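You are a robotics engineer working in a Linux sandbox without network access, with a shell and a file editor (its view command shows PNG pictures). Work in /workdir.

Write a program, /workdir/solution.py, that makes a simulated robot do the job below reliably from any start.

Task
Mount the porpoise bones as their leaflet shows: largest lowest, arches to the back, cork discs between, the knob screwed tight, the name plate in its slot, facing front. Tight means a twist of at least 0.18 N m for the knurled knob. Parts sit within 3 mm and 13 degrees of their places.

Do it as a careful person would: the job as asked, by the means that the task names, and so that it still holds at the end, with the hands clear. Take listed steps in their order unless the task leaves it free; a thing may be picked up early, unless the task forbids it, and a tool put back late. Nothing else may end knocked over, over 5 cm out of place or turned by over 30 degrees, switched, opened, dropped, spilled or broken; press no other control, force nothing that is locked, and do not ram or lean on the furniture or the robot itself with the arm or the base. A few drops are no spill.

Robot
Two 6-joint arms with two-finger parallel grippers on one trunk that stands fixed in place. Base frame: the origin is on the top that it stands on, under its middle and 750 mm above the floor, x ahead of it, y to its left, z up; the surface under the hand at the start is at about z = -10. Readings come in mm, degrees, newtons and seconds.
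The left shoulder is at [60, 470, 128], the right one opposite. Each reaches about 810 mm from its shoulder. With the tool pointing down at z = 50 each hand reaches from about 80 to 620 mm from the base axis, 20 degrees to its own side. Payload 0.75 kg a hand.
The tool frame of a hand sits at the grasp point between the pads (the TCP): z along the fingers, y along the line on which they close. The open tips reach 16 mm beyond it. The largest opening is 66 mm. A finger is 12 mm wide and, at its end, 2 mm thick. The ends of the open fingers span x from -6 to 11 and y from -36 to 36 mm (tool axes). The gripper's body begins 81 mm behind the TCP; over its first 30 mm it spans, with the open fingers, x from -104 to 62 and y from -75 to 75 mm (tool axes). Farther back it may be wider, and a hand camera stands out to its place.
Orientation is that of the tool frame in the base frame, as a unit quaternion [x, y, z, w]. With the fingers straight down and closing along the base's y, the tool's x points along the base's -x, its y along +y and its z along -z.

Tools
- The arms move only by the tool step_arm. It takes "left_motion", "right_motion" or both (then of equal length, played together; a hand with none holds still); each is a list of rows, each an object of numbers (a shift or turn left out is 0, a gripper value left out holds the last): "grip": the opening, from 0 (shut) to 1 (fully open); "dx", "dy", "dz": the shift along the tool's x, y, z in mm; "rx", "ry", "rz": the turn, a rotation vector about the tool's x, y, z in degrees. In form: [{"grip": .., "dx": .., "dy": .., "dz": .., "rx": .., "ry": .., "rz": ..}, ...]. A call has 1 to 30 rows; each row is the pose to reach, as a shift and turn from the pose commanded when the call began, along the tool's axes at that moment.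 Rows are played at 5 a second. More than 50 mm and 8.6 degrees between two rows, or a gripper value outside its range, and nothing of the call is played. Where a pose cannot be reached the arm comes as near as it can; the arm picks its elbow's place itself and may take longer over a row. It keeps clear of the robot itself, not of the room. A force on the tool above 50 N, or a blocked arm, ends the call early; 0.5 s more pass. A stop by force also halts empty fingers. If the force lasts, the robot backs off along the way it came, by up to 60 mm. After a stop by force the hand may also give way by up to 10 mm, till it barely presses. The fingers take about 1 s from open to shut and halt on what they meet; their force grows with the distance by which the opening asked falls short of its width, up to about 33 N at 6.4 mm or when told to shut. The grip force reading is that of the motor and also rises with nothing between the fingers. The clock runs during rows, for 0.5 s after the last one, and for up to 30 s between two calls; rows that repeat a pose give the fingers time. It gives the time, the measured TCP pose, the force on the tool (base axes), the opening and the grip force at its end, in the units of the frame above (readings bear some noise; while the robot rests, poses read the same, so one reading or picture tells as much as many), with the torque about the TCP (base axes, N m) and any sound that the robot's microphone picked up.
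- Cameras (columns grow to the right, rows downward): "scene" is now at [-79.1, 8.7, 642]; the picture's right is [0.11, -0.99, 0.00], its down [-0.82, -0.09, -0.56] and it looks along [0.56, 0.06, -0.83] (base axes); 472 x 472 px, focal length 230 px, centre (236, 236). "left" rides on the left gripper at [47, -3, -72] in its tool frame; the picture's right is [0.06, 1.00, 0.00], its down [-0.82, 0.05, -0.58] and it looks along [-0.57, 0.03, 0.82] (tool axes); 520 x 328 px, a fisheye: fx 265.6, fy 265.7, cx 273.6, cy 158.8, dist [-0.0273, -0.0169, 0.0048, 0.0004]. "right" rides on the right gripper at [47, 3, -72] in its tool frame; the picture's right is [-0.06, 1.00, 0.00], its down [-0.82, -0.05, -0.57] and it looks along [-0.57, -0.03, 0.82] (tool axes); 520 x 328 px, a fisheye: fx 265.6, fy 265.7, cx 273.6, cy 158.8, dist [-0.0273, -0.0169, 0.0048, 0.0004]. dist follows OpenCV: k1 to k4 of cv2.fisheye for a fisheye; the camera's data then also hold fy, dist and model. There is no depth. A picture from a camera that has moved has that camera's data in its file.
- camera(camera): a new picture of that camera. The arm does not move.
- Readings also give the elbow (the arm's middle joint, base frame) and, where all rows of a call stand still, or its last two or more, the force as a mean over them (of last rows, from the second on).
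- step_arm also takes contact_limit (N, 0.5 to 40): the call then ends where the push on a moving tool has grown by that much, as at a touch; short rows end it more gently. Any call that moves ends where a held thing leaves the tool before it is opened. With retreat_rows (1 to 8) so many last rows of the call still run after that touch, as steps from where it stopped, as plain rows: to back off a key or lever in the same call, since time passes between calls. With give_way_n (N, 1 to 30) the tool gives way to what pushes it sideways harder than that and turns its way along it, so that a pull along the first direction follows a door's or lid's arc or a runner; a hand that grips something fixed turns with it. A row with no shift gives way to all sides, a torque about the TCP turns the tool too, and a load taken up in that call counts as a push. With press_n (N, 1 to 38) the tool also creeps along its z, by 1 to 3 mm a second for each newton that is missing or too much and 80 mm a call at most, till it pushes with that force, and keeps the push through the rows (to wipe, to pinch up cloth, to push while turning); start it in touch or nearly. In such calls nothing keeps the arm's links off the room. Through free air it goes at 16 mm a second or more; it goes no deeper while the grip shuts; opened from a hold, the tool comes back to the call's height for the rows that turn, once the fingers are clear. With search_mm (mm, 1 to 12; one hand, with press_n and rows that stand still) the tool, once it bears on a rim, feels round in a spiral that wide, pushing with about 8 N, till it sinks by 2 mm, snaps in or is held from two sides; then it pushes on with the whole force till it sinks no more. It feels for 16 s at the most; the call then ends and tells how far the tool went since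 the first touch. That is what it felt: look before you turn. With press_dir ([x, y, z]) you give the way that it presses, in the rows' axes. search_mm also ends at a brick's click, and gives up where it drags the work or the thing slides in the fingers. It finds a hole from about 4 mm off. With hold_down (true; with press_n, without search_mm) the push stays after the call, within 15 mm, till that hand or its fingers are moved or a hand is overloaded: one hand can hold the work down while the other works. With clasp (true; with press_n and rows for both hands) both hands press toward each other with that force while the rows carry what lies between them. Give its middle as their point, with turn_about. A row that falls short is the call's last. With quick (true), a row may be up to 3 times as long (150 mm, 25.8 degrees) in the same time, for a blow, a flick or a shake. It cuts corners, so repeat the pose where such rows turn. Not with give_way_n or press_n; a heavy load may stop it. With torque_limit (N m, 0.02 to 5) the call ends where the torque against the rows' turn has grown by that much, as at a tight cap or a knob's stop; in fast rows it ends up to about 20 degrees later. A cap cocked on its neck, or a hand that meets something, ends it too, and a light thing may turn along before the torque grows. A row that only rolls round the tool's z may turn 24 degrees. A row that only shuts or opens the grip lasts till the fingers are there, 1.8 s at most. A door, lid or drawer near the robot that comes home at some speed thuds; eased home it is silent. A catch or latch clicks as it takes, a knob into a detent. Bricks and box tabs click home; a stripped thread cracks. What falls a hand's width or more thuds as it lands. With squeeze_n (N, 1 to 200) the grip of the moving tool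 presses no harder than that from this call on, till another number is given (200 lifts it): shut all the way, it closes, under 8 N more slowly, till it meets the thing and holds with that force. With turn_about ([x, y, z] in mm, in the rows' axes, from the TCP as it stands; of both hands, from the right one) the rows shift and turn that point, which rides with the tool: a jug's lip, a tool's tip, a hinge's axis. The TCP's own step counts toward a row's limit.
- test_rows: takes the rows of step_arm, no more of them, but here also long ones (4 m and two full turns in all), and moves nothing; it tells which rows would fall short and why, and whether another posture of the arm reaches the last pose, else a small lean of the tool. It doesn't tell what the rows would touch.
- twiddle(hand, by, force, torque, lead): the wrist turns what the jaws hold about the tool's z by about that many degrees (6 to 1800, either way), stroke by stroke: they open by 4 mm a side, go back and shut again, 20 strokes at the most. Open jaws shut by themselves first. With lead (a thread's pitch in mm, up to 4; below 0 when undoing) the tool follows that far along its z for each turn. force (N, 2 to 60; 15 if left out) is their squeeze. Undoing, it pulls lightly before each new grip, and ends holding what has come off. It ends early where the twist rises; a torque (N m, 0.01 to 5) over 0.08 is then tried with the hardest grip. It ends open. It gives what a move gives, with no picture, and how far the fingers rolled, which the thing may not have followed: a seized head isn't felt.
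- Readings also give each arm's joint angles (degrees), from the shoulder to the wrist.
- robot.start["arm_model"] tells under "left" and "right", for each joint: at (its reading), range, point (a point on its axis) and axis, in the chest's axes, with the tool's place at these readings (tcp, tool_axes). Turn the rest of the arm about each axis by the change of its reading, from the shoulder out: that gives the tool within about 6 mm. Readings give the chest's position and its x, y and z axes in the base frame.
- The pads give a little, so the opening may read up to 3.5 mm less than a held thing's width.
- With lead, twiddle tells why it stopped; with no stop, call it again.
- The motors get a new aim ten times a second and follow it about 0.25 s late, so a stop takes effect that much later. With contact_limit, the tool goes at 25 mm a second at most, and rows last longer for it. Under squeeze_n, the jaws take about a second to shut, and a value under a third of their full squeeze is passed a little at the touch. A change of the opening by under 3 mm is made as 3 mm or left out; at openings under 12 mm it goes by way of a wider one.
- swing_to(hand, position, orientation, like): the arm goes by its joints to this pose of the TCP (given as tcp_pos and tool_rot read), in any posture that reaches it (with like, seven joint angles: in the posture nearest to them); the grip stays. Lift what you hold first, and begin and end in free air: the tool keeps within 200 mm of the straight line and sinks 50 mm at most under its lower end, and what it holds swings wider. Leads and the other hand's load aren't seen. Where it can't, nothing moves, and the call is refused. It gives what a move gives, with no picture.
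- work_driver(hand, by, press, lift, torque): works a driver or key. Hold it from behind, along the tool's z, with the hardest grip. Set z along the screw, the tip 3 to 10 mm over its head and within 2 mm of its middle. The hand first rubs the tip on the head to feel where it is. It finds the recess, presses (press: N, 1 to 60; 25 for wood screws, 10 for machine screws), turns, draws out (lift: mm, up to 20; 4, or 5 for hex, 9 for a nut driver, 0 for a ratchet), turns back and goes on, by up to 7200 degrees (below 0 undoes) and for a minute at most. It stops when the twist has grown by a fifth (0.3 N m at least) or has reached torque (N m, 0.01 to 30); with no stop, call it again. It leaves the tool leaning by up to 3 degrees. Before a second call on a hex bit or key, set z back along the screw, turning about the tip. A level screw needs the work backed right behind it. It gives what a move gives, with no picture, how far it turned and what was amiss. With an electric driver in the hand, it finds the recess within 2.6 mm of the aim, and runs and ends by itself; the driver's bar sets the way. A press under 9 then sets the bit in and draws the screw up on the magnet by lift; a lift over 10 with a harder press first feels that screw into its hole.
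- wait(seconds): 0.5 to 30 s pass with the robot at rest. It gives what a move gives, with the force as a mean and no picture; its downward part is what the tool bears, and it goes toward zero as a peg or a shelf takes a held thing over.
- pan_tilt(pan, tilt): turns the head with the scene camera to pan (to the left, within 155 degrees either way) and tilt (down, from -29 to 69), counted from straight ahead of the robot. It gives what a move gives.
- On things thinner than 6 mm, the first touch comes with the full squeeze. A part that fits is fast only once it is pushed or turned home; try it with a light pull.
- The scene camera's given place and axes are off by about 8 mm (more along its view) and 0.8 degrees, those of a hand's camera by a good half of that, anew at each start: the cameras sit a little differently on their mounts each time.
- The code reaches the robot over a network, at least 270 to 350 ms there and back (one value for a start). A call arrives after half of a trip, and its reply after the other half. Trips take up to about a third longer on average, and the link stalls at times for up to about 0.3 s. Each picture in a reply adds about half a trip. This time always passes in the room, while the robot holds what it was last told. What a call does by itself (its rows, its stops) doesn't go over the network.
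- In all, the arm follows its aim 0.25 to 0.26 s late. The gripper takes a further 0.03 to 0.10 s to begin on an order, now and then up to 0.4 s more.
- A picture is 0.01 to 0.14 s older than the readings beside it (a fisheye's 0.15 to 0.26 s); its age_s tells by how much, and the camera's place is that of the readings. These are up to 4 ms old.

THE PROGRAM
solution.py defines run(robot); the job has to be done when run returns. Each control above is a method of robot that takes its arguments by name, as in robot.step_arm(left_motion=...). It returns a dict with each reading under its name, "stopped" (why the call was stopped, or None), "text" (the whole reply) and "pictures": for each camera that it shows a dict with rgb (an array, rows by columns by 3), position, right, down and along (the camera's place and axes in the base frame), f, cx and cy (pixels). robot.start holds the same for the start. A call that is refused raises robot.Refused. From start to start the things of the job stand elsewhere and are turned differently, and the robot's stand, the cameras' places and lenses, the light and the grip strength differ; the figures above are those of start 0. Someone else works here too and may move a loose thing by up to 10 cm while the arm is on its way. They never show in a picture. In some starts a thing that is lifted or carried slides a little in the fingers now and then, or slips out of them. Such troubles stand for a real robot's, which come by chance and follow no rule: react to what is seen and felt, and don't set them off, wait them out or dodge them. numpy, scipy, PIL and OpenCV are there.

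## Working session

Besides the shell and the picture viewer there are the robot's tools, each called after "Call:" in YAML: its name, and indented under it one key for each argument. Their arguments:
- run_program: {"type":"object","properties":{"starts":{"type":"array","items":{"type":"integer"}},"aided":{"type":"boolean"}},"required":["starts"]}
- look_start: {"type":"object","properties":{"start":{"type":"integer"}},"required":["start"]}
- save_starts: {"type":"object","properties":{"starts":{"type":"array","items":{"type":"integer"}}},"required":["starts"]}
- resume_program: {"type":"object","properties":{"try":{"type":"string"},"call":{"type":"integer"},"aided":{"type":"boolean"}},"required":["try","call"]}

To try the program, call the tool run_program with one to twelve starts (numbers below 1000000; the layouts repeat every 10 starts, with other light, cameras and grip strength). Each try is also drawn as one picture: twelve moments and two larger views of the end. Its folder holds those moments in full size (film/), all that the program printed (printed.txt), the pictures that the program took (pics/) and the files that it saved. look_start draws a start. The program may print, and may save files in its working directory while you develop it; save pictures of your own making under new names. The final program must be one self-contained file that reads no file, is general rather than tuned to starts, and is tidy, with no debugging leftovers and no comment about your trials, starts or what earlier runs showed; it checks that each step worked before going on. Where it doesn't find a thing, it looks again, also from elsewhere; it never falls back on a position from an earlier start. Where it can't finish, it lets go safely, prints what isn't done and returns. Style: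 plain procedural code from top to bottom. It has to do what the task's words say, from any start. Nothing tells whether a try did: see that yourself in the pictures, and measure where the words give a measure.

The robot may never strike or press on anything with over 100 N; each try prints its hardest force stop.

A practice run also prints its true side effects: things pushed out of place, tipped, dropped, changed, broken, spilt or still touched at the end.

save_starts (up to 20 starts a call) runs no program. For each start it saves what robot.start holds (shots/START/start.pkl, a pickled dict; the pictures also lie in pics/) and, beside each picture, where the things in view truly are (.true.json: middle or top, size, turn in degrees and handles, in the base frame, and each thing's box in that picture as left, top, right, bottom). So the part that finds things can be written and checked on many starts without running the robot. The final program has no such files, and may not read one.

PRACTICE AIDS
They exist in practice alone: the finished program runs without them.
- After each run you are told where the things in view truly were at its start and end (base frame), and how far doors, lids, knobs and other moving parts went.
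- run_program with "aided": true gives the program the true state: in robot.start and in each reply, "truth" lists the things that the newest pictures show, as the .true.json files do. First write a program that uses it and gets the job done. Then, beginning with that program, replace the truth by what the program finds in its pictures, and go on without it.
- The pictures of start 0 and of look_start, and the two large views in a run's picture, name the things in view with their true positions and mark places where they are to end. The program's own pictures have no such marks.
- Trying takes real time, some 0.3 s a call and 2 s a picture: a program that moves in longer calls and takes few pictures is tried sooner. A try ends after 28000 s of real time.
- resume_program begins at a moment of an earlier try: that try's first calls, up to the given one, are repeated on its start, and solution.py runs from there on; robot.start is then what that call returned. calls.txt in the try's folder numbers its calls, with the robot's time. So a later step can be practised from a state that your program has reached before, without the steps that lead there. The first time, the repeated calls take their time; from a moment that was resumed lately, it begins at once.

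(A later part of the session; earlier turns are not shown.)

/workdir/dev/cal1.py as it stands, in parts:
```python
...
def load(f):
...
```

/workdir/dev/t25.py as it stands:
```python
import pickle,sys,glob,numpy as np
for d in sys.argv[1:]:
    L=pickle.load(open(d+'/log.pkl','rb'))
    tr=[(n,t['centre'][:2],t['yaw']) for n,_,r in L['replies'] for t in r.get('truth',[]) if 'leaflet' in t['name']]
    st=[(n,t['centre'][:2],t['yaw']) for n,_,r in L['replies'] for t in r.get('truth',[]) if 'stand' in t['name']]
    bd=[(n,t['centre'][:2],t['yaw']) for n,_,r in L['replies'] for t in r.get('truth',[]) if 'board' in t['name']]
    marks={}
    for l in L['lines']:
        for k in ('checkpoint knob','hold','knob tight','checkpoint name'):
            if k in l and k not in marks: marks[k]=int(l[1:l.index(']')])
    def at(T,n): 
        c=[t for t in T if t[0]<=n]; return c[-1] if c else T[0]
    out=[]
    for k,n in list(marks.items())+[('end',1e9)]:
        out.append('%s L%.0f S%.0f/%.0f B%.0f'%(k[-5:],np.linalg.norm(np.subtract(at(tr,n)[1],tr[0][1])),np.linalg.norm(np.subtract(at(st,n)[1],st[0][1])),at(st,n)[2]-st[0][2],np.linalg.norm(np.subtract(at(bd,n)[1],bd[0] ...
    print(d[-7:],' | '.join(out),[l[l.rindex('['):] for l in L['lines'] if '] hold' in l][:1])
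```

Call:
run_program:
  starts: [50,51,52,53,54,55,56,57,58,59]
  aided: true

```text
start 50: the program ran to its end; ended at 1386 s after 708 calls; force stops 0; side effects: none; picture: runs/025_start50/film.png
truly, at the start (base frame, mm): largest vertebra middle [414.0, -162.0, 8.0], turned -84.0 degrees; cork disc middle [192.0, 98.0, 7.0], turned -88.0 degrees; second largest vertebra middle [395.0, 231.0, 8.0], turned -94.0 degrees; cork disc middle [193.0, 50.0, 7.0], turned -88.0 degrees; third largest vertebra middle [261.0, 284.0, 7.0], turned -144.0 degrees; cork disc middle [195.0, 2.0, 7.0], turned -88.0 degrees; third smallest vertebra middle [293.0, -224.0, 7.0], turned -123.0 degrees; cork disc middle [197.0, -47.0, 7.0], turned -88.0 degrees; second smallest vertebra middle [302.0, -75.0, 6.0], turned -81.0 degrees; cork disc middle [199.0, -95.0, 7.0], turned -88.0 degrees; smallest vertebra middle [325.0, 137.0, 6.0], turned -93.0 degrees; name plate middle [182.0, 205.0, 9.0], turned -88.0 degrees; knurled knob middle [193.0, -164.0, 6.0], turned -33.0 degrees; bone display stand middle [320.0, 31.0, 95.0], turned -88.0 degrees; tail bone project board middle [407.0, 35.0, -3.0], turned -88.0 degrees; tail bone leaflet middle [555.0, 43.0, 122.0], turned -88.0 degrees
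truly, at the end (base frame, mm): largest vertebra middle [348.0, 28.0, 39.0], turned -88.0 degrees; second largest vertebra middle [345.0, 27.0, 68.0], turned -88.0 degrees; third largest vertebra middle [342.0, 27.0, 95.0], turned -88.0 degrees; third smallest vertebra middle [340.0, 27.0, 122.0], turned -88.0 degrees; second smallest vertebra middle [337.0, 27.0, 147.0], turned -89.0 degrees; smallest vertebra middle [334.0, 27.0, 172.0], turned -89.0 degrees; name plate middle [274.0, 25.0, 32.0], turned -88.0 degrees; knurled knob middle [325.0, 27.0, 192.0], turned -12.0 degrees
All parts are mounted.

start 51: the program ran to its end; ended at 1517 s after 736 calls; force stops 0; side effects: none; picture: runs/025_start51/film.png
truly, at the start (base frame, mm): largest vertebra middle [329.0, -262.0, 14.0], turned -90.0 degrees; cork disc middle [133.0, 27.0, 13.0], turned -94.0 degrees; second largest vertebra middle [354.0, 138.0, 13.0], turned -100.0 degrees; cork disc middle [130.0, -22.0, 13.0], turned -94.0 degrees; third largest vertebra middle [239.0, 195.0, 13.0], turned 125.0 degrees; cork disc middle [126.0, -71.0, 13.0], turned -94.0 degrees; third smallest vertebra middle [105.0, -340.0, 9.0], turned 141.0 degrees; cork disc middle [123.0, -121.0, 13.0], turned -94.0 degrees; second smallest vertebra middle [225.0, -161.0, 12.0], turned -87.0 degrees; cork disc middle [119.0, -170.0, 13.0], turned -94.0 degrees; smallest vertebra middle [178.0, 62.0, 11.0], turned 177.0 degrees; name plate middle [136.0, 135.0, 15.0], turned -94.0 degrees; knurled knob middle [114.0, -249.0, 12.0], turned -94.0 degrees; bone display stand middle [256.0, -56.0, 102.0], turned -94.0 degrees; tail bone project board middle [344.0, -62.0, 3.0], turned -94.0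 degrees; tail bone leaflet middle [498.0, -73.0, 132.0], turned -94.0 degrees
truly, at the end (base frame, mm): largest vertebra middle [285.0, -58.0, 45.0], turned -96.0 degrees; second largest vertebra middle [282.0, -57.0, 74.0], turned -95.0 degrees; third largest vertebra middle [279.0, -57.0, 102.0], turned -95.0 degrees; third smallest vertebra middle [276.0, -56.0, 129.0], turned -94.0 degrees; second smallest vertebra middle [273.0, -57.0, 155.0], turned -96.0 degrees; cork disc middle [261.0, -55.0, 60.0], turned -78.0 degrees; smallest vertebra middle [270.0, -56.0, 180.0], turned -97.0 degrees; name plate middle [210.0, -50.0, 38.0], turned -95.0 degrees; knurled knob middle [261.0, -55.0, 201.0], turned 116.0 degrees; bone display stand middle [256.0, -55.0, 102.0], turned -95.0 degrees
All parts are mounted.

start 52: the program ran to its end; ended at 1443 s after 750 calls; force stops 0; side effects: none; picture: runs/025_start52/film.png
truly, at the start (base frame, mm): largest vertebra middle [477.0, -180.0, 14.0], turned -88.0 degrees; cork disc middle [265.0, 34.0, 12.0], turned -89.0 degrees; second largest vertebra middle [435.0, 196.0, 13.0], turned 91.0 degrees; cork disc middle [266.0, -14.0, 12.0], turned -89.0 degrees; third largest vertebra middle [325.0, 194.0, 12.0], turned 97.0 degrees; cork disc middle [267.0, -61.0, 12.0], turned -89.0 degrees; third smallest vertebra middle [328.0, -313.0, 12.0], turned 176.0 degrees; cork disc middle [268.0, -109.0, 12.0], turned -89.0 degrees; second smallest vertebra middle [316.0, -180.0, 12.0], turned -109.0 degrees; cork disc middle [270.0, -157.0, 12.0], turned -89.0 degrees; smallest vertebra middle [397.0, 70.0, 11.0], turned -94.0 degrees; name plate middle [258.0, 139.0, 15.0],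 turned -89.0 degrees; knurled knob middle [243.0, -224.0, 12.0], turned 24.0 degrees; bone display stand middle [391.0, -34.0, 99.0], turned -89.0 degrees; tail bone project board middle [476.0, -32.0, 3.0], turned -89.0 degrees; tail bone leaflet middle [624.0, -28.0, 125.0], turned -89.0 degrees
truly, at the end (base frame, mm): largest vertebra middle [418.0, -33.0, 44.0], turned -89.0 degrees; second largest vertebra middle [415.0, -33.0, 72.0], turned -89.0 degrees; third largest vertebra middle [413.0, -35.0, 99.0], turned -94.0 degrees; third smallest vertebra middle [410.0, -33.0, 125.0], turned -90.0 degrees; cork disc middle [395.0, -34.0, 58.0], turned -50.0 degrees; second smallest vertebra middle [407.0, -33.0, 150.0], turned -91.0 degrees; smallest vertebra middle [404.0, -34.0, 175.0], turned -91.0 degrees; name plate middle [346.0, -34.0, 37.0], turned -89.0 degrees; knurled knob middle [395.0, -34.0, 194.0], turned 10.0 degrees
All parts are mounted.

start 53: the program ran to its end; ended at 1312 s after 697 calls; force stops 0; side effects: none; picture: runs/025_start53/film.png
truly, at the start (base frame, mm): largest vertebra middle [363.0, -323.0, 9.0], turned -92.0 degrees; cork disc middle [158.0, 18.0, 10.0], turned -89.0 degrees; second largest vertebra middle [357.0, 141.0, 11.0], turned -95.0 degrees; cork disc middle [159.0, -29.0, 10.0], turned -89.0 degrees; third largest vertebra middle [243.0, 228.0, 7.0], turned 73.0 degrees; cork disc middle [160.0, -75.0, 10.0], turned -89.0 degrees; third smallest vertebra middle [199.0, -327.0, 6.0], turned -5.0 degrees; cork disc middle [161.0, -122.0, 10.0], turned -89.0 degrees; second smallest vertebra middle [328.0, -204.0, 10.0], turned 99.0 degrees; cork disc middle [162.0, -169.0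, 10.0], turned -89.0 degrees; smallest vertebra middle [210.0, 113.0, 9.0], turned -105.0 degrees; name plate middle [152.0, 121.0, 13.0], turned -89.0 degrees; knurled knob middle [155.0, -260.0, 10.0], turned -76.0 degrees
truly, at the end (base frame, mm): largest vertebra middle [307.0, -49.0, 41.0], turned -89.0 degrees; second largest vertebra middle [304.0, -49.0, 69.0], turned -90.0 degrees; third largest vertebra middle [301.0, -49.0, 95.0], turned -89.0 degrees; third smallest vertebra middle [298.0, -50.0, 121.0], turned -91.0 degrees; second smallest vertebra middle [295.0, -50.0, 145.0], turned -94.0 degrees; smallest vertebra middle [292.0, -49.0, 169.0], turned -90.0 degrees; name plate middle [236.0, -50.0, 34.0], turned -89.0 degrees; knurled knob middle [284.0, -49.0, 188.0], turned -84.0 degrees; bone display stand middle [280.0, -49.0, 95.0], turned -90.0 degrees
All parts are mounted.

start 54: the program ran to its end; ended at 1366 s after 741 calls; force stops 0; side effects: none; picture: runs/025_start54/film.png
truly, at the start (base frame, mm): largest vertebra middle [462.0, -371.0, 15.0], turned -162.0 degrees; cork disc middle [224.0, 25.0, 14.0], turned -94.0 degrees; second largest vertebra middle [454.0, 142.0, 15.0], turned -100.0 degrees; cork disc middle [220.0, -26.0, 14.0], turned -94.0 degrees; third largest vertebra middle [323.0, 154.0, 14.0], turned -89.0 degrees; cork disc middle [217.0, -77.0, 14.0], turned -94.0 degrees; third smallest vertebra middle [308.0, -343.0, 14.0], turned 92.0 degrees; cork disc middle [213.0, -128.0, 14.0], turned -94.0 degrees; second smallest vertebra middle [405.0, -228.0, 13.0], turned 58.0 degrees; cork disc middle [210.0, -179.0, 14.0], turned -94.0 degrees; smallest vertebra middle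 [308.0, 56.0, 13.0], turned -100.0 degrees; name plate middle [226.0, 138.0, 17.0], turned -94.0 degrees; knurled knob middle [212.0, -232.0, 13.0], turned 15.0 degrees; bone display stand middle [352.0, -60.0, 108.0], turned -94.0 degrees; tail bone project board middle [444.0, -67.0, 4.0], turned -94.0 degrees; tail bone leaflet middle [602.0, -76.0, 132.0], turned -94.0 degrees
truly, at the end (base frame, mm): largest vertebra middle [382.0, -62.0, 48.0], turned -97.0 degrees; cork disc middle [357.0, -60.0, 176.0], turned -138.0 degrees; second largest vertebra middle [378.0, -62.0, 78.0], turned -98.0 degrees; cork disc middle [358.0, -60.0, 122.0], turned -45.0 degrees; third largest vertebra middle [375.0, -62.0, 107.0], turned -98.0 degrees; cork disc middle [357.0, -59.0, 93.0], turned -69.0 degrees; third smallest vertebra middle [373.0, -62.0, 135.0], turned -99.0 degrees; cork disc middle [357.0, -59.0, 149.0], turned -71.0 degrees; second smallest vertebra middle [369.0, -62.0, 163.0], turned -101.0 degrees; smallest vertebra middle [366.0, -61.0, 189.0], turned -99.0 degrees; name plate middle [304.0, -54.0, 40.0], turned -96.0 degrees; knurled knob middle [357.0, -59.0, 210.0], turned -85.0 degrees
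All parts are mounted.

start 55: the program ran to its end; ended at 1688 s after 910 calls; force stops 0; side effects: none; picture: runs/025_start55/film.png
truly, at the start (base frame, mm): largest vertebra middle [371.0, -222.0, 10.0], turned -79.0 degrees; cork disc middle [119.0, 29.0, 9.0], turned -83.0 degrees; second largest vertebra middle [300.0, 135.0, 10.0], turned -94.0 degrees; cork disc middle [125.0, -21.0, 9.0], turned -83.0 degrees; third largest vertebra middle [272.0, 271.0, 5.0], turned -62.0 degrees; cork disc middle [131.0, -71.0, 9.0], turned -83.0 degrees; third smallest vertebra middle [249.0, -280.0, 9.0], turned 126.0 degrees; cork disc middle [137.0, -121.0, 9.0], turned -83.0 degrees; second smallest vertebra middle [248.0, -141.0, 8.0], turned -76.0 degrees; cork disc middle [143.0, -171.0, 9.0], turned -83.0 degrees; smallest vertebra middle [364.0, -56.0, 8.0], turned -170.0 degrees; name plate middle [101.0, 138.0, 11.0], turned -83.0 degrees; knurled knob middle [153.0, -250.0, 8.0], turned -83.0 degrees
truly, at the end (base frame, mm): largest vertebra middle [288.0, -31.0, 42.0], turned -83.0 degrees; cork disc middle [264.0, -34.0, 141.0], turned -126.0 degrees; second largest vertebra middle [285.0, -31.0, 72.0], turned -82.0 degrees; cork disc middle [264.0, -35.0, 167.0], turned -90.0 degrees; third largest vertebra middle [282.0, -32.0, 100.0], turned -83.0 degrees; cork disc middle [264.0, -35.0, 114.0], turned -126.0 degrees; third smallest vertebra middle [279.0, -32.0, 128.0], turned -83.0 degrees; cork disc middle [264.0, -34.0, 86.0], turned -89.0 degrees; second smallest vertebra middle [276.0, -33.0, 154.0], turned -84.0 degrees; smallest vertebra middle [273.0, -33.0, 180.0], turned -85.0 degrees; name plate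 middle [212.0, -40.0, 35.0], turned -83.0 degrees; knurled knob middle [264.0, -34.0, 201.0], turned 136.0 degrees
338 bone 4: the right arm stopped: stopped in row 8 (right hand): the held thing left the tool; the commanded pose is now the measured one
522 bone 6: the bone 6 is not where it was
596 knob: the right arm stopped: stopped in row 8 (right hand): the held thing left the tool; the commanded pose is now the measured one
All parts are mounted.

start 56: the program ran to its end; ended at 1259 s after 682 calls; force stops 0; side effects: none; picture: runs/025_start56/film.png
truly, at the start (base frame, mm): largest vertebra middle [403.0, -311.0, 12.0], turned -88.0 degrees; cork disc middle [183.0, -13.0, 11.0], turned -92.0 degrees; second largest vertebra middle [434.0, 168.0, 12.0], turned 1.0 degrees; cork disc middle [181.0, -65.0, 11.0], turned -92.0 degrees; third largest vertebra middle [296.0, 192.0, 11.0], turned -83.0 degrees; cork disc middle [180.0, -118.0, 11.0], turned -92.0 degrees; third smallest vertebra middle [275.0, -354.0, 11.0], turned 24.0 degrees; cork disc middle [178.0, -170.0, 11.0], turned -92.0 degrees; second smallest vertebra middle [289.0, -209.0, 10.0], turned -85.0 degrees; cork disc middle [177.0, -223.0, 11.0], turned -92.0 degrees; smallest vertebra middle [177.0, 184.0, 9.0], turned 32.0 degrees; name plate middle [181.0, 103.0, 13.0], turned -92.0 degrees; knurled knob middle [171.0, -279.0, 10.0], turned 165.0 degrees; bone display stand middle [317.0, -95.0, 107.0], turned -92.0 degrees; tail bone project board middle [411.0, -98.0, 1.0], turned -92.0 degrees; tail bone leaflet middle [570.0, -100.0, 122.0], turned -93.0 degrees
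truly, at the end (base frame, mm): largest vertebra middle [348.0, -95.0, 46.0], turned -93.0 degrees; cork disc middle [323.0, -94.0, 149.0], turned -136.0 degrees; second largest vertebra middle [345.0, -95.0, 77.0], turned -93.0 degrees; cork disc middle [323.0, -94.0, 121.0], turned -129.0 degrees; third largest vertebra middle [341.0, -96.0, 107.0], turned -97.0 degrees; cork disc middle [323.0, -94.0, 177.0], turned -67.0 degrees; third smallest vertebra middle [338.0, -95.0, 135.0], turned -93.0 degrees; cork disc middle [323.0, -93.0, 92.0], turned -68.0 degrees; second smallest vertebra middle [335.0, -95.0, 163.0], turned -94.0 degrees; cork disc middle [323.0, -94.0, 61.0], turned -68.0 degrees; smallest vertebra middle [332.0, -95.0, 190.0], turned -94.0 degrees; name plate middle [268.0, -90.0, 38.0], turned -94.0 degrees; knurled knob middle [323.0, -94.0, 211.0], turned 66.0 degrees; bone display stand middle [318.0, -94.0, 107.0], turned -94.0 degrees
All parts are mounted.

start 57: the program ran to its end; ended at 1326 s after 691 calls; force stops 0; side effects: none; picture: runs/025_start57/film.png
truly, at the start (base frame, mm): largest vertebra middle [346.0, -219.0, 17.0], turned -87.0 degrees; cork disc middle [143.0, 47.0, 15.0], turned -91.0 degrees; second largest vertebra middle [349.0, 165.0, 16.0], turned -97.0 degrees; cork disc middle [142.0, 0.0, 15.0], turned -91.0 degrees; third largest vertebra middle [123.0, 263.0, 12.0], turned 1.0 degrees; cork disc middle [141.0, -47.0, 16.0], turned -91.0 degrees; third smallest vertebra middle [208.0, -287.0, 15.0], turned -128.0 degrees; cork disc middle [141.0, -95.0, 16.0], turned -91.0 degrees; second smallest vertebra middle [241.0, -128.0, 15.0], turned -84.0 degrees; cork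 disc middle [140.0, -142.0, 16.0], turned -91.0 degrees; smallest vertebra middle [216.0, 109.0, 14.0], turned 19.0 degrees; name plate middle [140.0, 152.0, 18.0], turned -91.0 degrees; knurled knob middle [120.0, -211.0, 15.0], turned -56.0 degrees; bone display stand middle [265.0, -25.0, 102.0], turned -91.0 degrees; tail bone leaflet middle [488.0, -20.0, 136.0], turned -92.0 degrees; tail bone project board middle [350.0, -27.0, 6.0], turned -91.0 degrees
truly, at the end (base frame, mm): largest vertebra middle [290.0, -24.0, 47.0], turned -90.0 degrees; second largest vertebra middle [287.0, -25.0, 75.0], turned -92.0 degrees; third largest vertebra middle [284.0, -24.0, 102.0], turned -92.0 degrees; third smallest vertebra middle [281.0, -24.0, 128.0], turned -92.0 degrees; second smallest vertebra middle [278.0, -24.0, 153.0], turned -93.0 degrees; smallest vertebra middle [275.0, -24.0, 177.0], turned -93.0 degrees; name plate middle [218.0, -22.0, 40.0], turned -92.0 degrees; knurled knob middle [267.0, -24.0, 196.0], turned -155.0 degrees
All parts are mounted.

start 58: the program ran to its end; ended at 1672 s after 888 calls; force stops 0; side effects: none; picture: runs/025_start58/film.png
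truly, at the start (base frame, mm): largest vertebra middle [417.0, -325.0, 15.0], turned -90.0 degrees; cork disc middle [205.0, -9.0, 14.0], turned -94.0 degrees; second largest vertebra middle [447.0, 111.0, 15.0], turned -100.0 degrees; cork disc middle [201.0, -62.0, 14.0], turned -94.0 degrees; third largest vertebra middle [329.0, 126.0, 14.0], turned -171.0 degrees; cork disc middle [197.0, -116.0, 14.0], turned -94.0 degrees; third smallest vertebra middle [284.0, -379.0, 14.0], turned -106.0 degrees; cork disc middle [193.0, -170.0, 14.0], turned -94.0 degrees; second smallest vertebra middle [305.0, -214.0, 13.0], turned -87.0 degrees; cork disc middle [189.0, -223.0, 14.0], turned -94.0 degrees; smallest vertebra middle [357.0, 17.0, 13.0], turned -99.0 degrees; name plate middle [209.0, 110.0, 17.0], turned -94.0 degrees; knurled knob middle [183.0, -288.0, 13.0], turned 40.0 degrees; bone display stand middle [339.0, -100.0, 112.0], turned -94.0 degrees
truly, at the end (base frame, mm): largest vertebra middle [370.0, -101.0, 50.0], turned -92.0 degrees; cork disc middle [344.0, -100.0, 184.0], turned -119.0 degrees; second largest vertebra middle [366.0, -102.0, 81.0], turned -95.0 degrees; cork disc middle [344.0, -101.0, 156.0], turned -118.0 degrees; third largest vertebra middle [363.0, -103.0, 112.0], turned -96.0 degrees; cork disc middle [343.0, -101.0, 127.0], turned -135.0 degrees; third smallest vertebra middle [360.0, -103.0, 141.0], turned -97.0 degrees; cork disc middle [344.0, -100.0, 97.0], turned -69.0 degrees; second smallest vertebra middle [356.0, -102.0, 170.0], turned -97.0 degrees; cork disc middle [344.0, -100.0, 66.0], turned -83.0 degrees; smallest vertebra middle [353.0, -102.0, 197.0], turned -98.0 degrees; name plate middle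 [288.0, -95.0, 42.0], turned -96.0 degrees; knurled knob middle [344.0, -101.0, 219.0], turned -73.0 degrees; bone display stand middle [338.0, -100.0, 112.0], turned -95.0 degrees
210 bone 2: the stand is not where it was
339 bone 3: the bone 3 is not where it was
All parts are mounted.

start 59: the program ran to its end; ended at 1468 s after 800 calls; force stops 0; side effects: none; picture: runs/025_start59/film.png
truly, at the start (base frame, mm): largest vertebra middle [455.0, -243.0, 10.0], turned -79.0 degrees; cork disc middle [189.0, 26.0, 9.0], turned -83.0 degrees; second largest vertebra middle [403.0, 188.0, 10.0], turned -89.0 degrees; cork disc middle [195.0, -27.0, 9.0], turned -83.0 degrees; third largest vertebra middle [267.0, 176.0, 9.0], turned -78.0 degrees; cork disc middle [201.0, -80.0, 9.0], turned -83.0 degrees; third smallest vertebra middle [344.0, -263.0, 8.0], turned 22.0 degrees; cork disc middle [207.0, -133.0, 9.0], turned -83.0 degrees; second smallest vertebra middle [325.0, -156.0, 8.0], turned -76.0 degrees; cork disc middle [213.0, -186.0, 9.0], turned -83.0 degrees; smallest vertebra middle [333.0, 79.0, 7.0], turned -88.0 degrees; name plate middle [171.0, 142.0, 12.0], turned -83.0 degrees; knurled knob middle [223.0, -271.0, 8.0], turned -83.0 degrees; bone display stand middle [336.0, -38.0, 106.0], turned -83.0 degrees
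truly, at the end (base frame, mm): largest vertebra middle [367.0, -34.0, 44.0], turned -84.0 degrees; cork disc middle [342.0, -38.0, 177.0], turned -137.0 degrees; second largest vertebra middle [364.0, -34.0, 76.0], turned -83.0 degrees; third largest vertebra middle [361.0, -36.0, 106.0], turned -87.0 degrees; third smallest vertebra middle [357.0, -37.0, 135.0], turned -87.0 degrees; second smallest vertebra middle [354.0, -37.0, 163.0], turned -88.0 degrees; cork disc middle [342.0, -37.0, 60.0], turned -71.0 degrees; smallest vertebra middle [351.0, -37.0, 191.0], turned -88.0 degrees; name plate middle [286.0, -43.0, 36.0], turned -83.0 degrees; knurled knob middle [342.0, -37.0, 213.0], turned -24.0 degrees
121 bone 1: the right arm stopped: stopped in row 11 (right hand): the held thing left the tool; the commanded pose is now the measured one
167 bone 1: the right arm stopped: stopped in row 6 (right hand): the held thing left the tool; the commanded pose is now the measured one
All parts are mounted.
```

```bash
cd /workdir && cat dev/t29.py | head -30; python dev/t29.py runs/025_start5* 2>&1 | cut -c1-220 | tail -40; python dev/t25.py runs/025_start5* 2>&1 | cut -c1-200 | tail -20
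```

```text
import re,sys,numpy as np
for d in sys.argv[1:]:
    P=[];free=[]
    for l in open(d+'/log.txt'):
        m=re.search(r' tight (-?\d+) \[.*\] (-?[\d.]+) knob\(.* y(-?\d+) t\d+\) stand\(.* y(-?\d+) ',l)
        if m:
            if m.group(1) in('25','26'): P.append([])
            P[-1].append([float(x) for x in m.groups()])
        m=re.search(r'  stroke \[.*\] (-?[\d.]+) ',l)
        if m and not P: free.append(float(m.group(1)))
    o=[]
    for p in P[:6]:
        p=np.array(p); w=lambda a:(a+180)%360-180
        o.append('hand%d knob%d stand%d %.2f>%.2f'%(p[0,0]-p[-1,0],w(p[0,2]-p[-1,2]),w(p[0,3]-p[-1,3]),p[:3,1].mean(),p[-3:,1].mean()))
    print(d[-2:],'free %.2f(%d)'%(np.mean(free[:-1]),len(free)),' | '.join(o))
50 free 0.05(13) hand28 knob24 stand1 0.22>0.35
51 free 0.05(11) hand24 knob23 stand0 0.20>0.35
52 free 0.05(17) hand28 knob26 stand0 0.19>0.36
53 free 0.03(13) hand40 knob28 stand1 0.17>0.34
54 free 0.04(15) hand54 knob50 stand0 0.16>0.22 | hand36 knob35 stand1 0.24>0.32
55 free 0.05(15) hand54 knob30 stand1 0.15>0.27 | hand24 knob4 stand0 0.14>0.32
56 free 0.04(13) hand32 knob20 stand1 0.21>0.36
57 free 0.04(15) hand26 knob25 stand0 0.17>0.36
58 free 0.05(15) hand54 knob54 stand0 0.14>0.27 | hand16 knob11 stand0 0.28>0.34
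59 free 0.04(12) hand54 knob53 stand1 0.16>0.28 | hand10 knob10 stand0 0.31>0.32
start50  knob L17 S2/0 B1 | hold L19 S3/0 B1 | tight L18 S4/0 B2 |  name L18 S4/0 B2 | end L20 S4/0 B2 ['[-1.8, -3.5, 3.1]']
start51  knob L1 S1/-1 B1 | hold L1 S1/-1 B1 | tight L1 S1/-1 B1 |  name L1 S1/-1 B1 | end L1 S1/-1 B1 ['[-1.4, 4.6, 3.3]']
start52  knob L9 S1/0 B1 | hold L9 S1/0 B1 | tight L9 S0/0 B1 |  name L9 S0/0 B1 | end L9 S0/0 B1 ['[-3.0, 3.5, 2.7]']
start53  knob L2 S0/0 B0 | hold L2 S1/-1 B0 | tight L2 S1/-1 B0 |  name L2 S1/-1 B0 | end L3 S1/-1 B0 ['[-0.2, 3.2, 2.4]']
start54  knob L4 S0/0 B0 | hold L4 S0/0 B0 | tight L5 S1/-2 B0 |  name L6 S1/-2 B0 | end L6 S1/-2 B0 ['[-1.6, 4.4, 2.4]']
start55  knob L17 S1/-1 B0 | hold L18 S2/-1 B0 | tight L17 S5/0 B1 |  name L17 S5/0 B1 | end L19 S5/0 B1 ['[1.6, -0.9, -0.5]']
start56  knob L27 S0/0 B0 | hold L28 S0/0 B0 | tight L28 S2/-2 B0 |  name L28 S2/-2 B0 | end L30 S1/-2 B0 ['[0.4, -3.3, -0.9]']
start57  knob L63 S0/0 B0 | hold L65 S1/0 B0 | tight L67 S2/-1 B1 |  name L68 S3/-1 B1 | end L73 S4/-1 B1 ['[-1.1, 4.8, 3.9]']
start58  knob L0 S0/0 B0 | hold L0 S0/0 B0 | tight L1 S1/-2 B1 |  name L1 S1/-2 B1 | end L1 S1/-1 B1 ['[-0.5, 4.0, 9.0]']
start59  knob L0 S0/0 B0 | hold L0 S0/0 B0 | tight L0 S0/-1 B0 |  name L0 S0/-1 B0 | end L0 S0/-1 B0 ['[1.9, -3.7, -0.5]']
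```

```bash
cd /workdir && cat dev/parts/75_knob.py
```

```text
# ---------------------------------------------------------------- the knob

def swept_by_knob_hand():
    """Points under the room that the hand takes while it turns the knob."""
    rings = [ring(radius, z, 40) for radius, z in ((26, 0), (35, 15), (45, 30), (60, 55), (90, 55), (115, 70))]
    return apply(on_rod(tip_height()), np.vstack(rings))


def slotted_block():
    """The block on the stand that has the slot for the name plate, as a part to grip."""
    scale = world["stand"]["sizes"][0]
    return {"pose": on_rod(SLOT_TOP * scale) @ pose((SLOT_X * scale, 0, 0)), "width": 15.6 * scale,
            "points": scale * grid([-7.8, 7.8], [-40.5, 40.5], [0, -SLOT_TOP]),
            "height": SLOT_TOP * scale, "depth": SLOT_TOP * scale - 1}


def holding_plan(hand):
    """The cost and the pose in which the hand best holds the stand, by the slotted block."""
    block, side, plans = slotted_block(), SIDE[hand], []
    points = np.vstack([obstacles(world["stand"]), swept_by_knob_hand()])
    for pitch in range(30, 52, 3):
        for along in (28, 36):
            grasp = grasp_of(block, -90 * side, pitch, along * side * world["stand"]["sizes"][0])
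            plans.append((taking_cost(hand, block, grasp, points), block["pose"] @ grasp))
            LOG["holds"] = LOG.get("holds", []) + [(min(99, plans[-1][0]), hand, pitch, along, room(plans[-1][1], 32, points))]  # DEBUG
    return min(plans, key=lambda plan: plan[0])


def hold_stand(hand, tool):
    """Grip the stand by its slotted block, so that it does not turn with the knob."""
    block = slotted_block()
    make_way(hand)
    set_opening(hand, block["width"] + 14)
    travel(hand, backed(raised(tool, 2), 45))
    settle(hand, backed(raised(tool, 2), 20), 1.5)
    slide(hand, tool, 6)
    settle(hand, tool, 1.0)
    set_opening(hand, 0, 200)
    debug("hold", gap(tool, tool_pose(hand)), arms[hand]["width"], LOG["replies"][-1][2][hand + "_wrist_force"])
    if not in_fingers(hand, block):
        raise Trouble("the fingers missed the stand")
    bear(hand, 0 * UP)


def free_stand(hand):
    set_opening(hand, arms[hand]["width"] + 15)
    draw_back(hand, 50)


def knob_sweep(hand, knob, pitch):
    """How far the hand can swing round the knob on the rod, either way from its easiest heading."""
    placed = on_rod(tip_height() + knob["height"] - 10)
    easy = natural(hand, placed[:3, 3]) - heading(placed[:3, 0])
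    points, sweep = obstacles(knob, world["stand"], *world["mounted"]), -10
    while sweep < 90 and all(is_free(hand, placed @ grasp_of(knob, easy + sign * (sweep + 10), pitch), 40, 10, points)
                             for sign in (1, -1)):
        sweep += 10
    return sweep


def knob_stances(knob):
    """The cost, the hand, the pitch and the sweep of each way to turn the knob on the rod."""
    stances = []
    for hand in HANDS:
        easy = natural(hand, on_rod(0)[:3, 3]) - heading(on_rod(0)[:3, 0])
        for pitch in range(0, 31, 5):
            high = strain(hand, on_rod(tip_height() + knob["height"] + 20) @ grasp_of(knob, easy, pitch))
            sweep = knob_sweep(hand, knob, pitch) if high < np.inf else 0
            if sweep >= 30:
                stances.append((high / 2 + (pitch / 10) ** 2 + (90 - sweep) / 6, hand, pitch, sweep))
    return stances


def knob_plan(knob):
    """The cost, the hand, the grasp and the sweep that are best for setting the knob on."""
    points, plans = obstacles(knob), [(np.inf, None, None, 0)]
    for cost, hand, pitch, sweep in knob_stances(knob):
        for grasp in (grasp_of(knob, yaw, pitch) for yaw in range(0, 360, 20)):
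            plans.append((cost / 3 + taking_cost(hand, knob, grasp, points), hand, grasp, sweep))
    return min(plans, key=lambda plan: plan[0])


def turning_plan(knob):
    """The hand, the pitch and the sweep that are best for turning the knob, and the pose of the other hand."""
    holds = {other_hand(hand): holding_plan(hand) for hand in HANDS}
    cost, hand, pitch, sweep = min([(cost + holds[hand][0] / 2, hand, pitch, sweep)
                                    for cost, hand, pitch, sweep in knob_stances(knob)], default=[np.inf] * 4)
    debug("turning plan", cost, hand, pitch, sweep)
    if cost == np.inf:
        raise Trouble("the hands have no room to hold the stand and turn the knob")
    return hand, pitch, sweep, holds[hand][1]


def knob_tool(hand, knob, pitch, turn):
    """The tool's pose round the knob on the rod, turned that far from its easiest heading."""
    place = knob["pose"][:3, 3]
    return pose(place) @ grasp_of(knob, natural(hand, place) + turn, pitch)


def set_knob_on(hand, knob, sweep):
    """Lower the held knob over the stud, start it on the thread and let it go."""
    over = tip_height() + knob["height"]
    turn = natural(hand, on_rod(0)[:3, 3]) - yaw_of(on_rod(0) @ inv(knob["in hand"]))
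    travel(hand, on_rod(over + 16, turn) @ inv(knob["in hand"]))
    for nudge in ((0, 0, 0), (0, 0, 0), (1.3, 0, 0), (-1.3, 0, 0), (0, 1.3, 0), (0, -1.3, 0)):
        sight_rod(hand)
        grasp = pose(nudge) @ inv(knob["in hand"])
        settle(hand, on_rod(over + 2, turn) @ grasp, 0.5)
        for depth in (4, 8, 12):
            short = slide(hand, on_rod(over - depth, turn) @ grasp, 4)
            debug("  down", depth, short)
            if short[2] < -4:
                break
        measure_held(hand, look(hand))
        top = (inv(on_rod(0)) @ tool_pose(hand) @ knob["in hand"])[2, 3]
        if top < over - 6:
            break
        slide(hand, raised(tool_pose(hand), over + 12 - top), 6)
    else:
        raise Trouble("the knob does not go over the stud")
    grasp = inv(on_rod(top, turn)) @ tool_pose(hand)
    glide(hand, [on_rod(top, turn - more) @ grasp for more in range(5, sweep - 9, 5)], 25, push=-2 * UP)
    debug("started", top - over, gap(on_rod(top, turn - sweep + 10) @ grasp, tool_pose(hand)))
    let_go(hand)
    knob["pose"] = on_rod(top)


def swing(hand, knob, pitch, turn, step, **options):
    """Swing the hand round the knob's axis to that turn from its easiest heading."""
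    now = wrap(yaw_of(tool_pose(hand)) - natural(hand, knob["pose"][:3, 3]))
    turns = np.linspace(now, turn, 2 + int(abs(turn - now) * 5.3 / step))[1:]
    glide(hand, [knob_tool(hand, knob, pitch, more) for more in turns], step, **options)


def grip_knob(hand, knob, pitch, turn, squeeze):
    """Swing the open fingers back round the knob, see where it is and grip it."""
    swing(hand, knob, pitch, turn, 38)
    views = [look(hand)]
    if not measure(knob, views, 0.8, 0, 0, 0.4) and not measure(knob, views, 2.5, 0, 0, 0.4):
        raise Trouble("the knob is not on the rod")
    settle(hand, knob_tool(hand, knob, pitch, turn), 1.0)
    if abs(set_opening(hand, 0, squeeze) - knob["width"] + 1.5) > 4:
        raise Trouble("the fingers missed the knob")


def turn_knob(hand, knob, pitch, sweep):
    """Give the knob one stroke with a light grip; True if it resists."""
    grip_knob(hand, knob, pitch, sweep - 5, 17)
    try:
        swing(hand, knob, pitch, 5 - sweep, 38, torque_limit=0.1)
        resists = arms[hand]["twist"] > 0.11
    except Trouble:
        resists = True
    debug(" stroke", gap(knob_tool(hand, knob, pitch, 5 - sweep), tool_pose(hand)), arms[hand]["twist"], truly("knob", "stand", "leaflet"))
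    set_opening(hand, knob["width"] + 10)
    return resists


def tighten(hand, knob, pitch):
    """Turn the knob on in small steps with a firm grip, as long as it resists; returns the greatest twist."""
    grip_knob(hand, knob, pitch, 28, 200)
    twists, peak = [], 0
    for turn in range(26, -30, -2):
        swing(hand, knob, pitch, turn, 10)
        twists.append(arms[hand]["twist"])
        peak = max(peak, sum(twists[-5:]) / 5)
        turn % 4 and look(hand); debug(" tight", turn, gap(knob_tool(hand, knob, pitch, turn), tool_pose(hand)), twists[-1], truly("knob", "stand"))  # DEBUG
        if peak > FINAL_TWIST or (turn < 4 and peak < 0.1):
            break
    set_opening(hand, knob["width"] + 10)
    return peak


def screw_down(hand, knob, pitch, sweep):
    """Turn the knob till the twist reaches its aim or, where the fingers slip before that, has been enough thrice."""
    set_opening(hand, knob["width"] + 16)
    travel(hand, raised(knob_tool(hand, knob, pitch, 0), 25))
    slide(hand, knob_tool(hand, knob, pitch, 0))
    times_enough = 0
    for _ in range(2000 // (sweep - 5)):
        twist = tighten(hand, knob, pitch) if turn_knob(hand, knob, pitch, sweep) else 0
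        times_enough += twist > LEAST_TWIST
        if twist > FINAL_TWIST or times_enough == 3:
            return
    raise Trouble("the knob does not get tight")


def mount_knob(knob):
    """Set the knob on the rod's stud, unless it is there already, and screw it tight while the stand is held."""
    if not near_rod(knob):
        hand, grasp, sweep = planned(knob, knob_plan)
        take(hand, knob, grasp)
        set_knob_on(hand, knob, sweep)
    checkpoint("knob on")  # DEBUG
    hand, pitch, sweep, hold = turning_plan(knob)
    hold_stand(other_hand(hand), hold)
    screw_down(hand, knob, pitch, sweep)
    checkpoint("knob tight"); globals().get("more_twist", lambda *a: 0)(hand, knob, pitch)  # DEBUG
    draw_back(hand, 30)
    free_stand(other_hand(hand))
    world["mounted"].append(knob)
```

View /workdir/runs/025_start55/film.png

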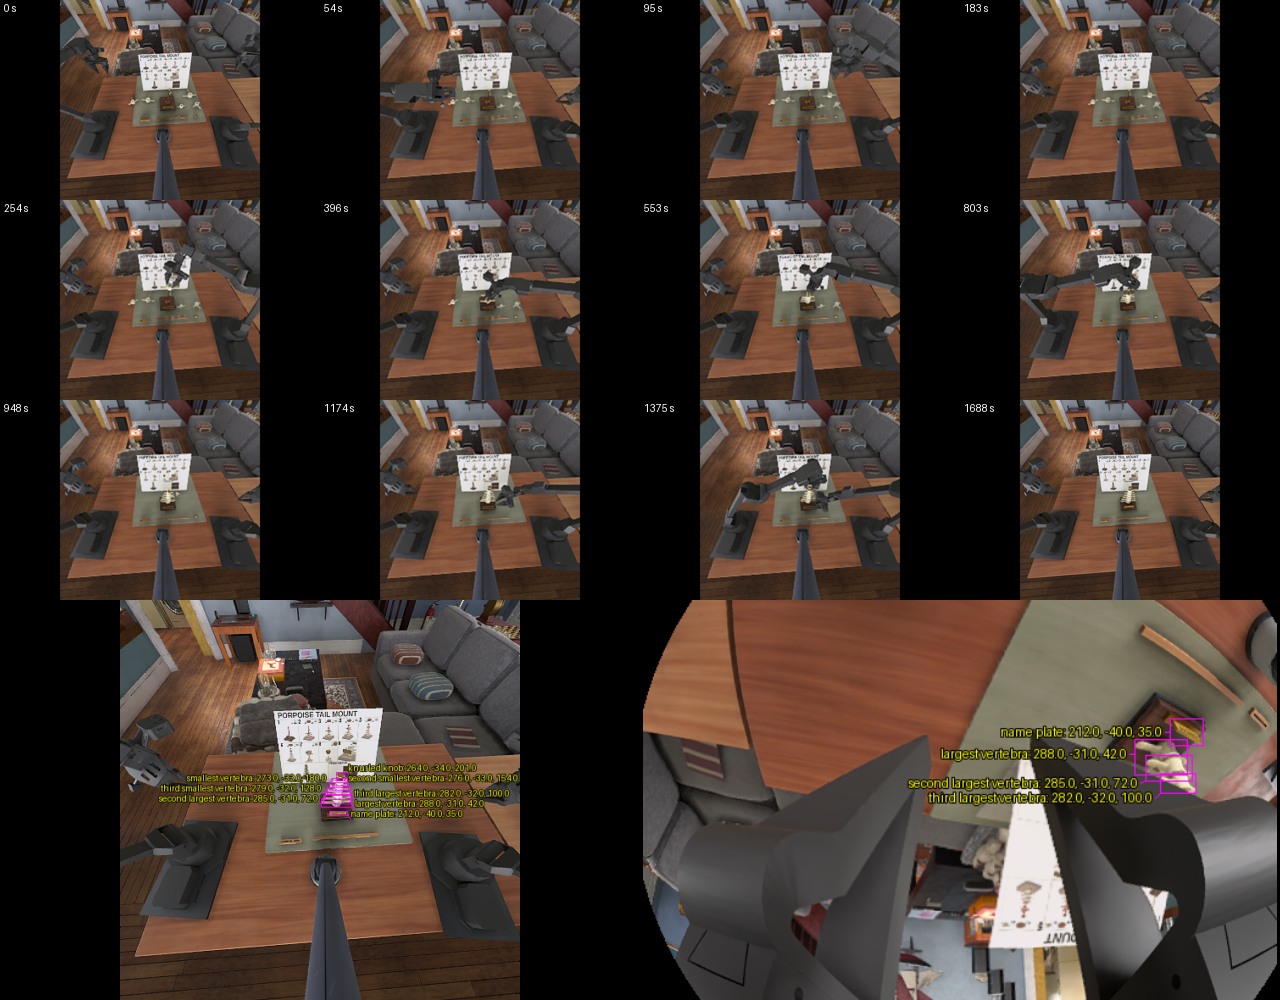

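```bash
cd /workdir && cat dev/t25.py; python - <<'E'
import pickle,numpy as np
for s in (57,56,50):
    L=pickle.load(open(f'runs/025_start{s}/log.pkl','rb'))
    last=-999
    for n,name,r in L['replies']:
        for t in r.get('truth',[]):
            if 'leaflet' in t['name'] and r['t']-last>110:
                last=r['t']; print(s,n,round(r['t']),{k:v for k,v in t.items() if k in('centre','yaw','tilt','foot_top_z','size')})
E
```

```text
import pickle,sys,glob,numpy as np
for d in sys.argv[1:]:
    L=pickle.load(open(d+'/log.pkl','rb'))
    tr=[(n,t['centre'][:2],t['yaw']) for n,_,r in L['replies'] for t in r.get('truth',[]) if 'leaflet' in t['name']]
    st=[(n,t['centre'][:2],t['yaw']) for n,_,r in L['replies'] for t in r.get('truth',[]) if 'stand' in t['name']]
    bd=[(n,t['centre'][:2],t['yaw']) for n,_,r in L['replies'] for t in r.get('truth',[]) if 'board' in t['name']]
    marks={}
    for l in L['lines']:
        for k in ('checkpoint knob','hold','knob tight','checkpoint name'):
            if k in l and k not in marks: marks[k]=int(l[1:l.index(']')])
    def at(T,n): 
        c=[t for t in T if t[0]<=n]; return c[-1] if c else T[0]
    out=[]
    for k,n in list(marks.items())+[('end',1e9)]:
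        out.append('%s L%.0f S%.0f/%.0f B%.0f'%(k[-5:],np.linalg.norm(np.subtract(at(tr,n)[1],tr[0][1])),np.linalg.norm(np.subtract(at(st,n)[1],st[0][1])),at(st,n)[2]-st[0][2],np.linalg.norm(np.subtract(at(bd,n)[1],bd[0][1]))))
    print(d[-7:],' | '.join(out),[l[l.rindex('['):] for l in L['lines'] if '] hold' in l][:1])
57 1 4 {'centre': [488.0, -20.0, 136.0], 'size': [414.0, 190.0, 262.0], 'yaw': -92.0, 'tilt': 0, 'foot_top_z': [5.0, 266.0]}Traceback (most recent call last):
  File "<stdin>", line 7, in <module>
KeyError: 't'
```

View /workdir/runs/025_start57/film.png

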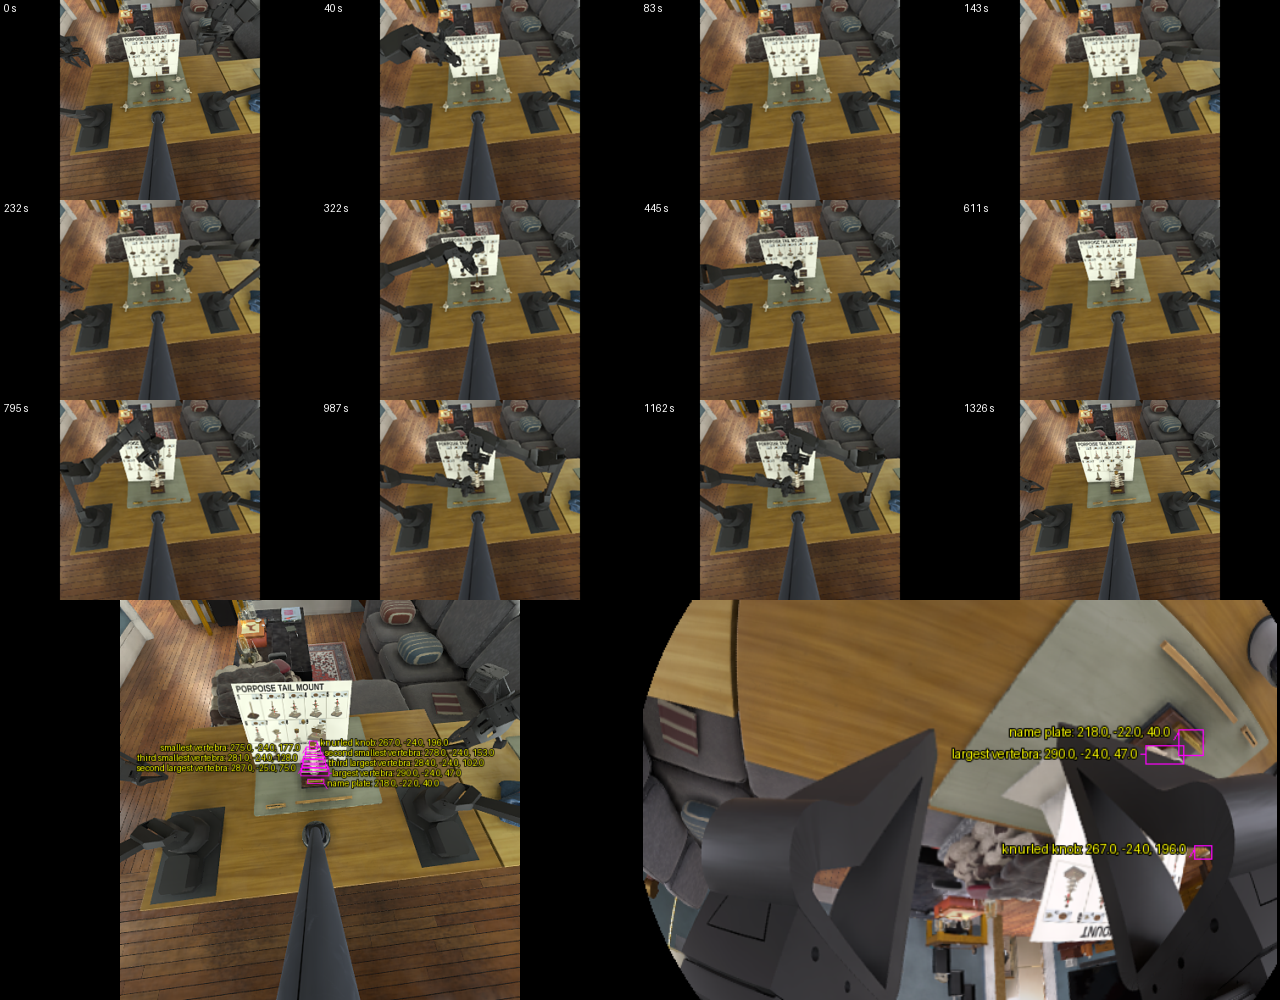

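```bash
cd /workdir && python - <<'E'
import pickle,numpy as np
for s in (57,56):
    L=pickle.load(open(f'runs/025_start{s}/log.pkl','rb'))
    last=-999;T=0
    o=[]
    for n,name,r in L['replies']:
        T=r.get('t',T)
        for t in r.get('truth',[]):
            if 'leaflet' in t['name'] and T-last>45:
                last=T; o.append('%d:%ds(%d,%d y%d)'%(n,T,*t['centre'][:2],t['yaw']))
    print(s,' '.join(o))
    print([l for l in L['lines'] if 'checkpoint' in l])
E
python dev/t25.py runs/018_start* runs/019_start* | sed 's/.*\(start[0-9]*\).*| end/\1/' | cut -c1-40 | tr '\n' ';'
```

```text
57 1:3s(488,-20 y-92) 28:50s(488,-20 y-92) 54:98s(488,-20 y-92) 82:146s(488,-20 y-92) 91:194s(488,-20 y-92) 112:240s(488,-20 y-92) 142:295s(481,-14 y-92) 175:342s(472,-7 y-93) 206:388s(468,-2 y-93) 237:434s(465,-1 y-93) 265:482s(460,4 y-93) 293:528s(457,7 y-94) 323:573s(453,9 y-94) 349:619s(450,13 y-94) 381:666s(447,15 y-94) 417:722s(444,17 y-94) 446:768s(442,19 y-95) 479:823s(440,21 y-95) 506:875s(439,22 y-95) 525:927s(438,23 y-95) 541:974s(438,23 y-95) 558:1025s(438,23 y-95) 573:1072s(437,23 y-95) 590:1121s(437,23 y-95) 606:1170s(437,23 y-95) 639:1215s(437,23 y-95) 656:1263s(436,24 y-95) 683:1309s(432,27 y-95)
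['[105] checkpoint bone 1', '[139] checkpoint cork disc 1', '[179] checkpoint bone 2', '[213] checkpoint cork disc 2', '[248] checkpoint bone 3', '[282] checkpoint cork disc 3', '[314] checkpoint bone 4', '[344] checkpoint cork disc 4', '[379] checkpoint bone 5', '[414] checkpoint cork disc 5', '[443] checkpoint bone 6', '[476] checkpoint knob', '[503] checkpoint knob on', '[639] checkpoint knob tight', '[642] checkpoint name plate']
56 12:24s(570,-100 y-93) 50:88s(570,-100 y-93) 78:135s(570,-100 y-93) 89:188s(570,-100 y-93) 111:235s(570,-100 y-93) 141:289s(565,-99 y-94) 174:336s(562,-98 y-94) 203:382s(559,-98 y-95) 236:428s(556,-98 y-96) 261:475s(553,-97 y-96) 294:522s(550,-97 y-97) 325:568s(549,-97 y-97) 354:613s(547,-97 y-98) 387:658s(546,-97 y-98) 415:705s(545,-97 y-98) 447:756s(544,-97 y-98) 479:802s(543,-97 y-99) 506:847s(543,-97 y-99) 524:897s(542,-97 y-99) 539:946s(542,-97 y-99) 555:991s(542,-97 y-99) 571:1046s(542,-97 y-99) 586:1095s(542,-97 y-99) 612:1140s(542,-97 y-99) 643:1189s(542,-97 y-99) 671:1235s(541,-97 y-99)
['[105] checkpoint bone 1', '[138] checkpoint cork disc 1', '[173] checkpoint bone 2', '[209] checkpoint cork disc 2', '[244] checkpoint bone 3', '[279] checkpoint cork disc 3', '[318] checkpoint bone 4', '[350] checkpoint cork disc 4', '[381] checkpoint bone 5', '[412] checkpoint cork disc 5', '[444] checkpoint bone 6', '[480] checkpoint knob', '[506] checkpoint knob on', '[632] checkpoint knob tight', '[635] checkpoint name plate']
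start30 L45 S1/-29 B2 [];start31 L0 S3/-2 B0 [];start32 L36 S2/-17 B2 [];start33 L8 S11/-27 B1 [];start34 L0 S7/-21 B0 [];start35 L49 S15/-11 B1 [];start36 L60 S4/-9 B1 [];start37 L12 S14/-21 B0 [];start38 L0 S4/-2 B0 [];start39 L0 S1/-1 B0 [];start40 L25 S5/-20 B1 ['[-0.6, -0.5, 12.;start41 L0 S1/-5 B0 ['[-0.7, 0.9, 10.5]';start42 L46 S32/137 B1 ['[-0.6, 0.7, 11.;start43 L56 S17/-19 B1 ['[-1.4, 4.6, 14.;start44 L59 S2/-15 B0 ['[-0.8, 0.6, 12.6;start45 L28 S1/-27 B1 ['[-3.9, 5.9, 13.1;start46 L71 S5/-22 B1 ['[-0.9, 2.0, 10.5;start47 L71 S15/-11 B0 ['[-0.5, 0.9, 12.;start48 L1 S1/0 B1 ['[-0.3, 1.8, 12.1]'];start49 L0 S1/-1 B0 ['[-1.9, 2.4, 12.0]';
```

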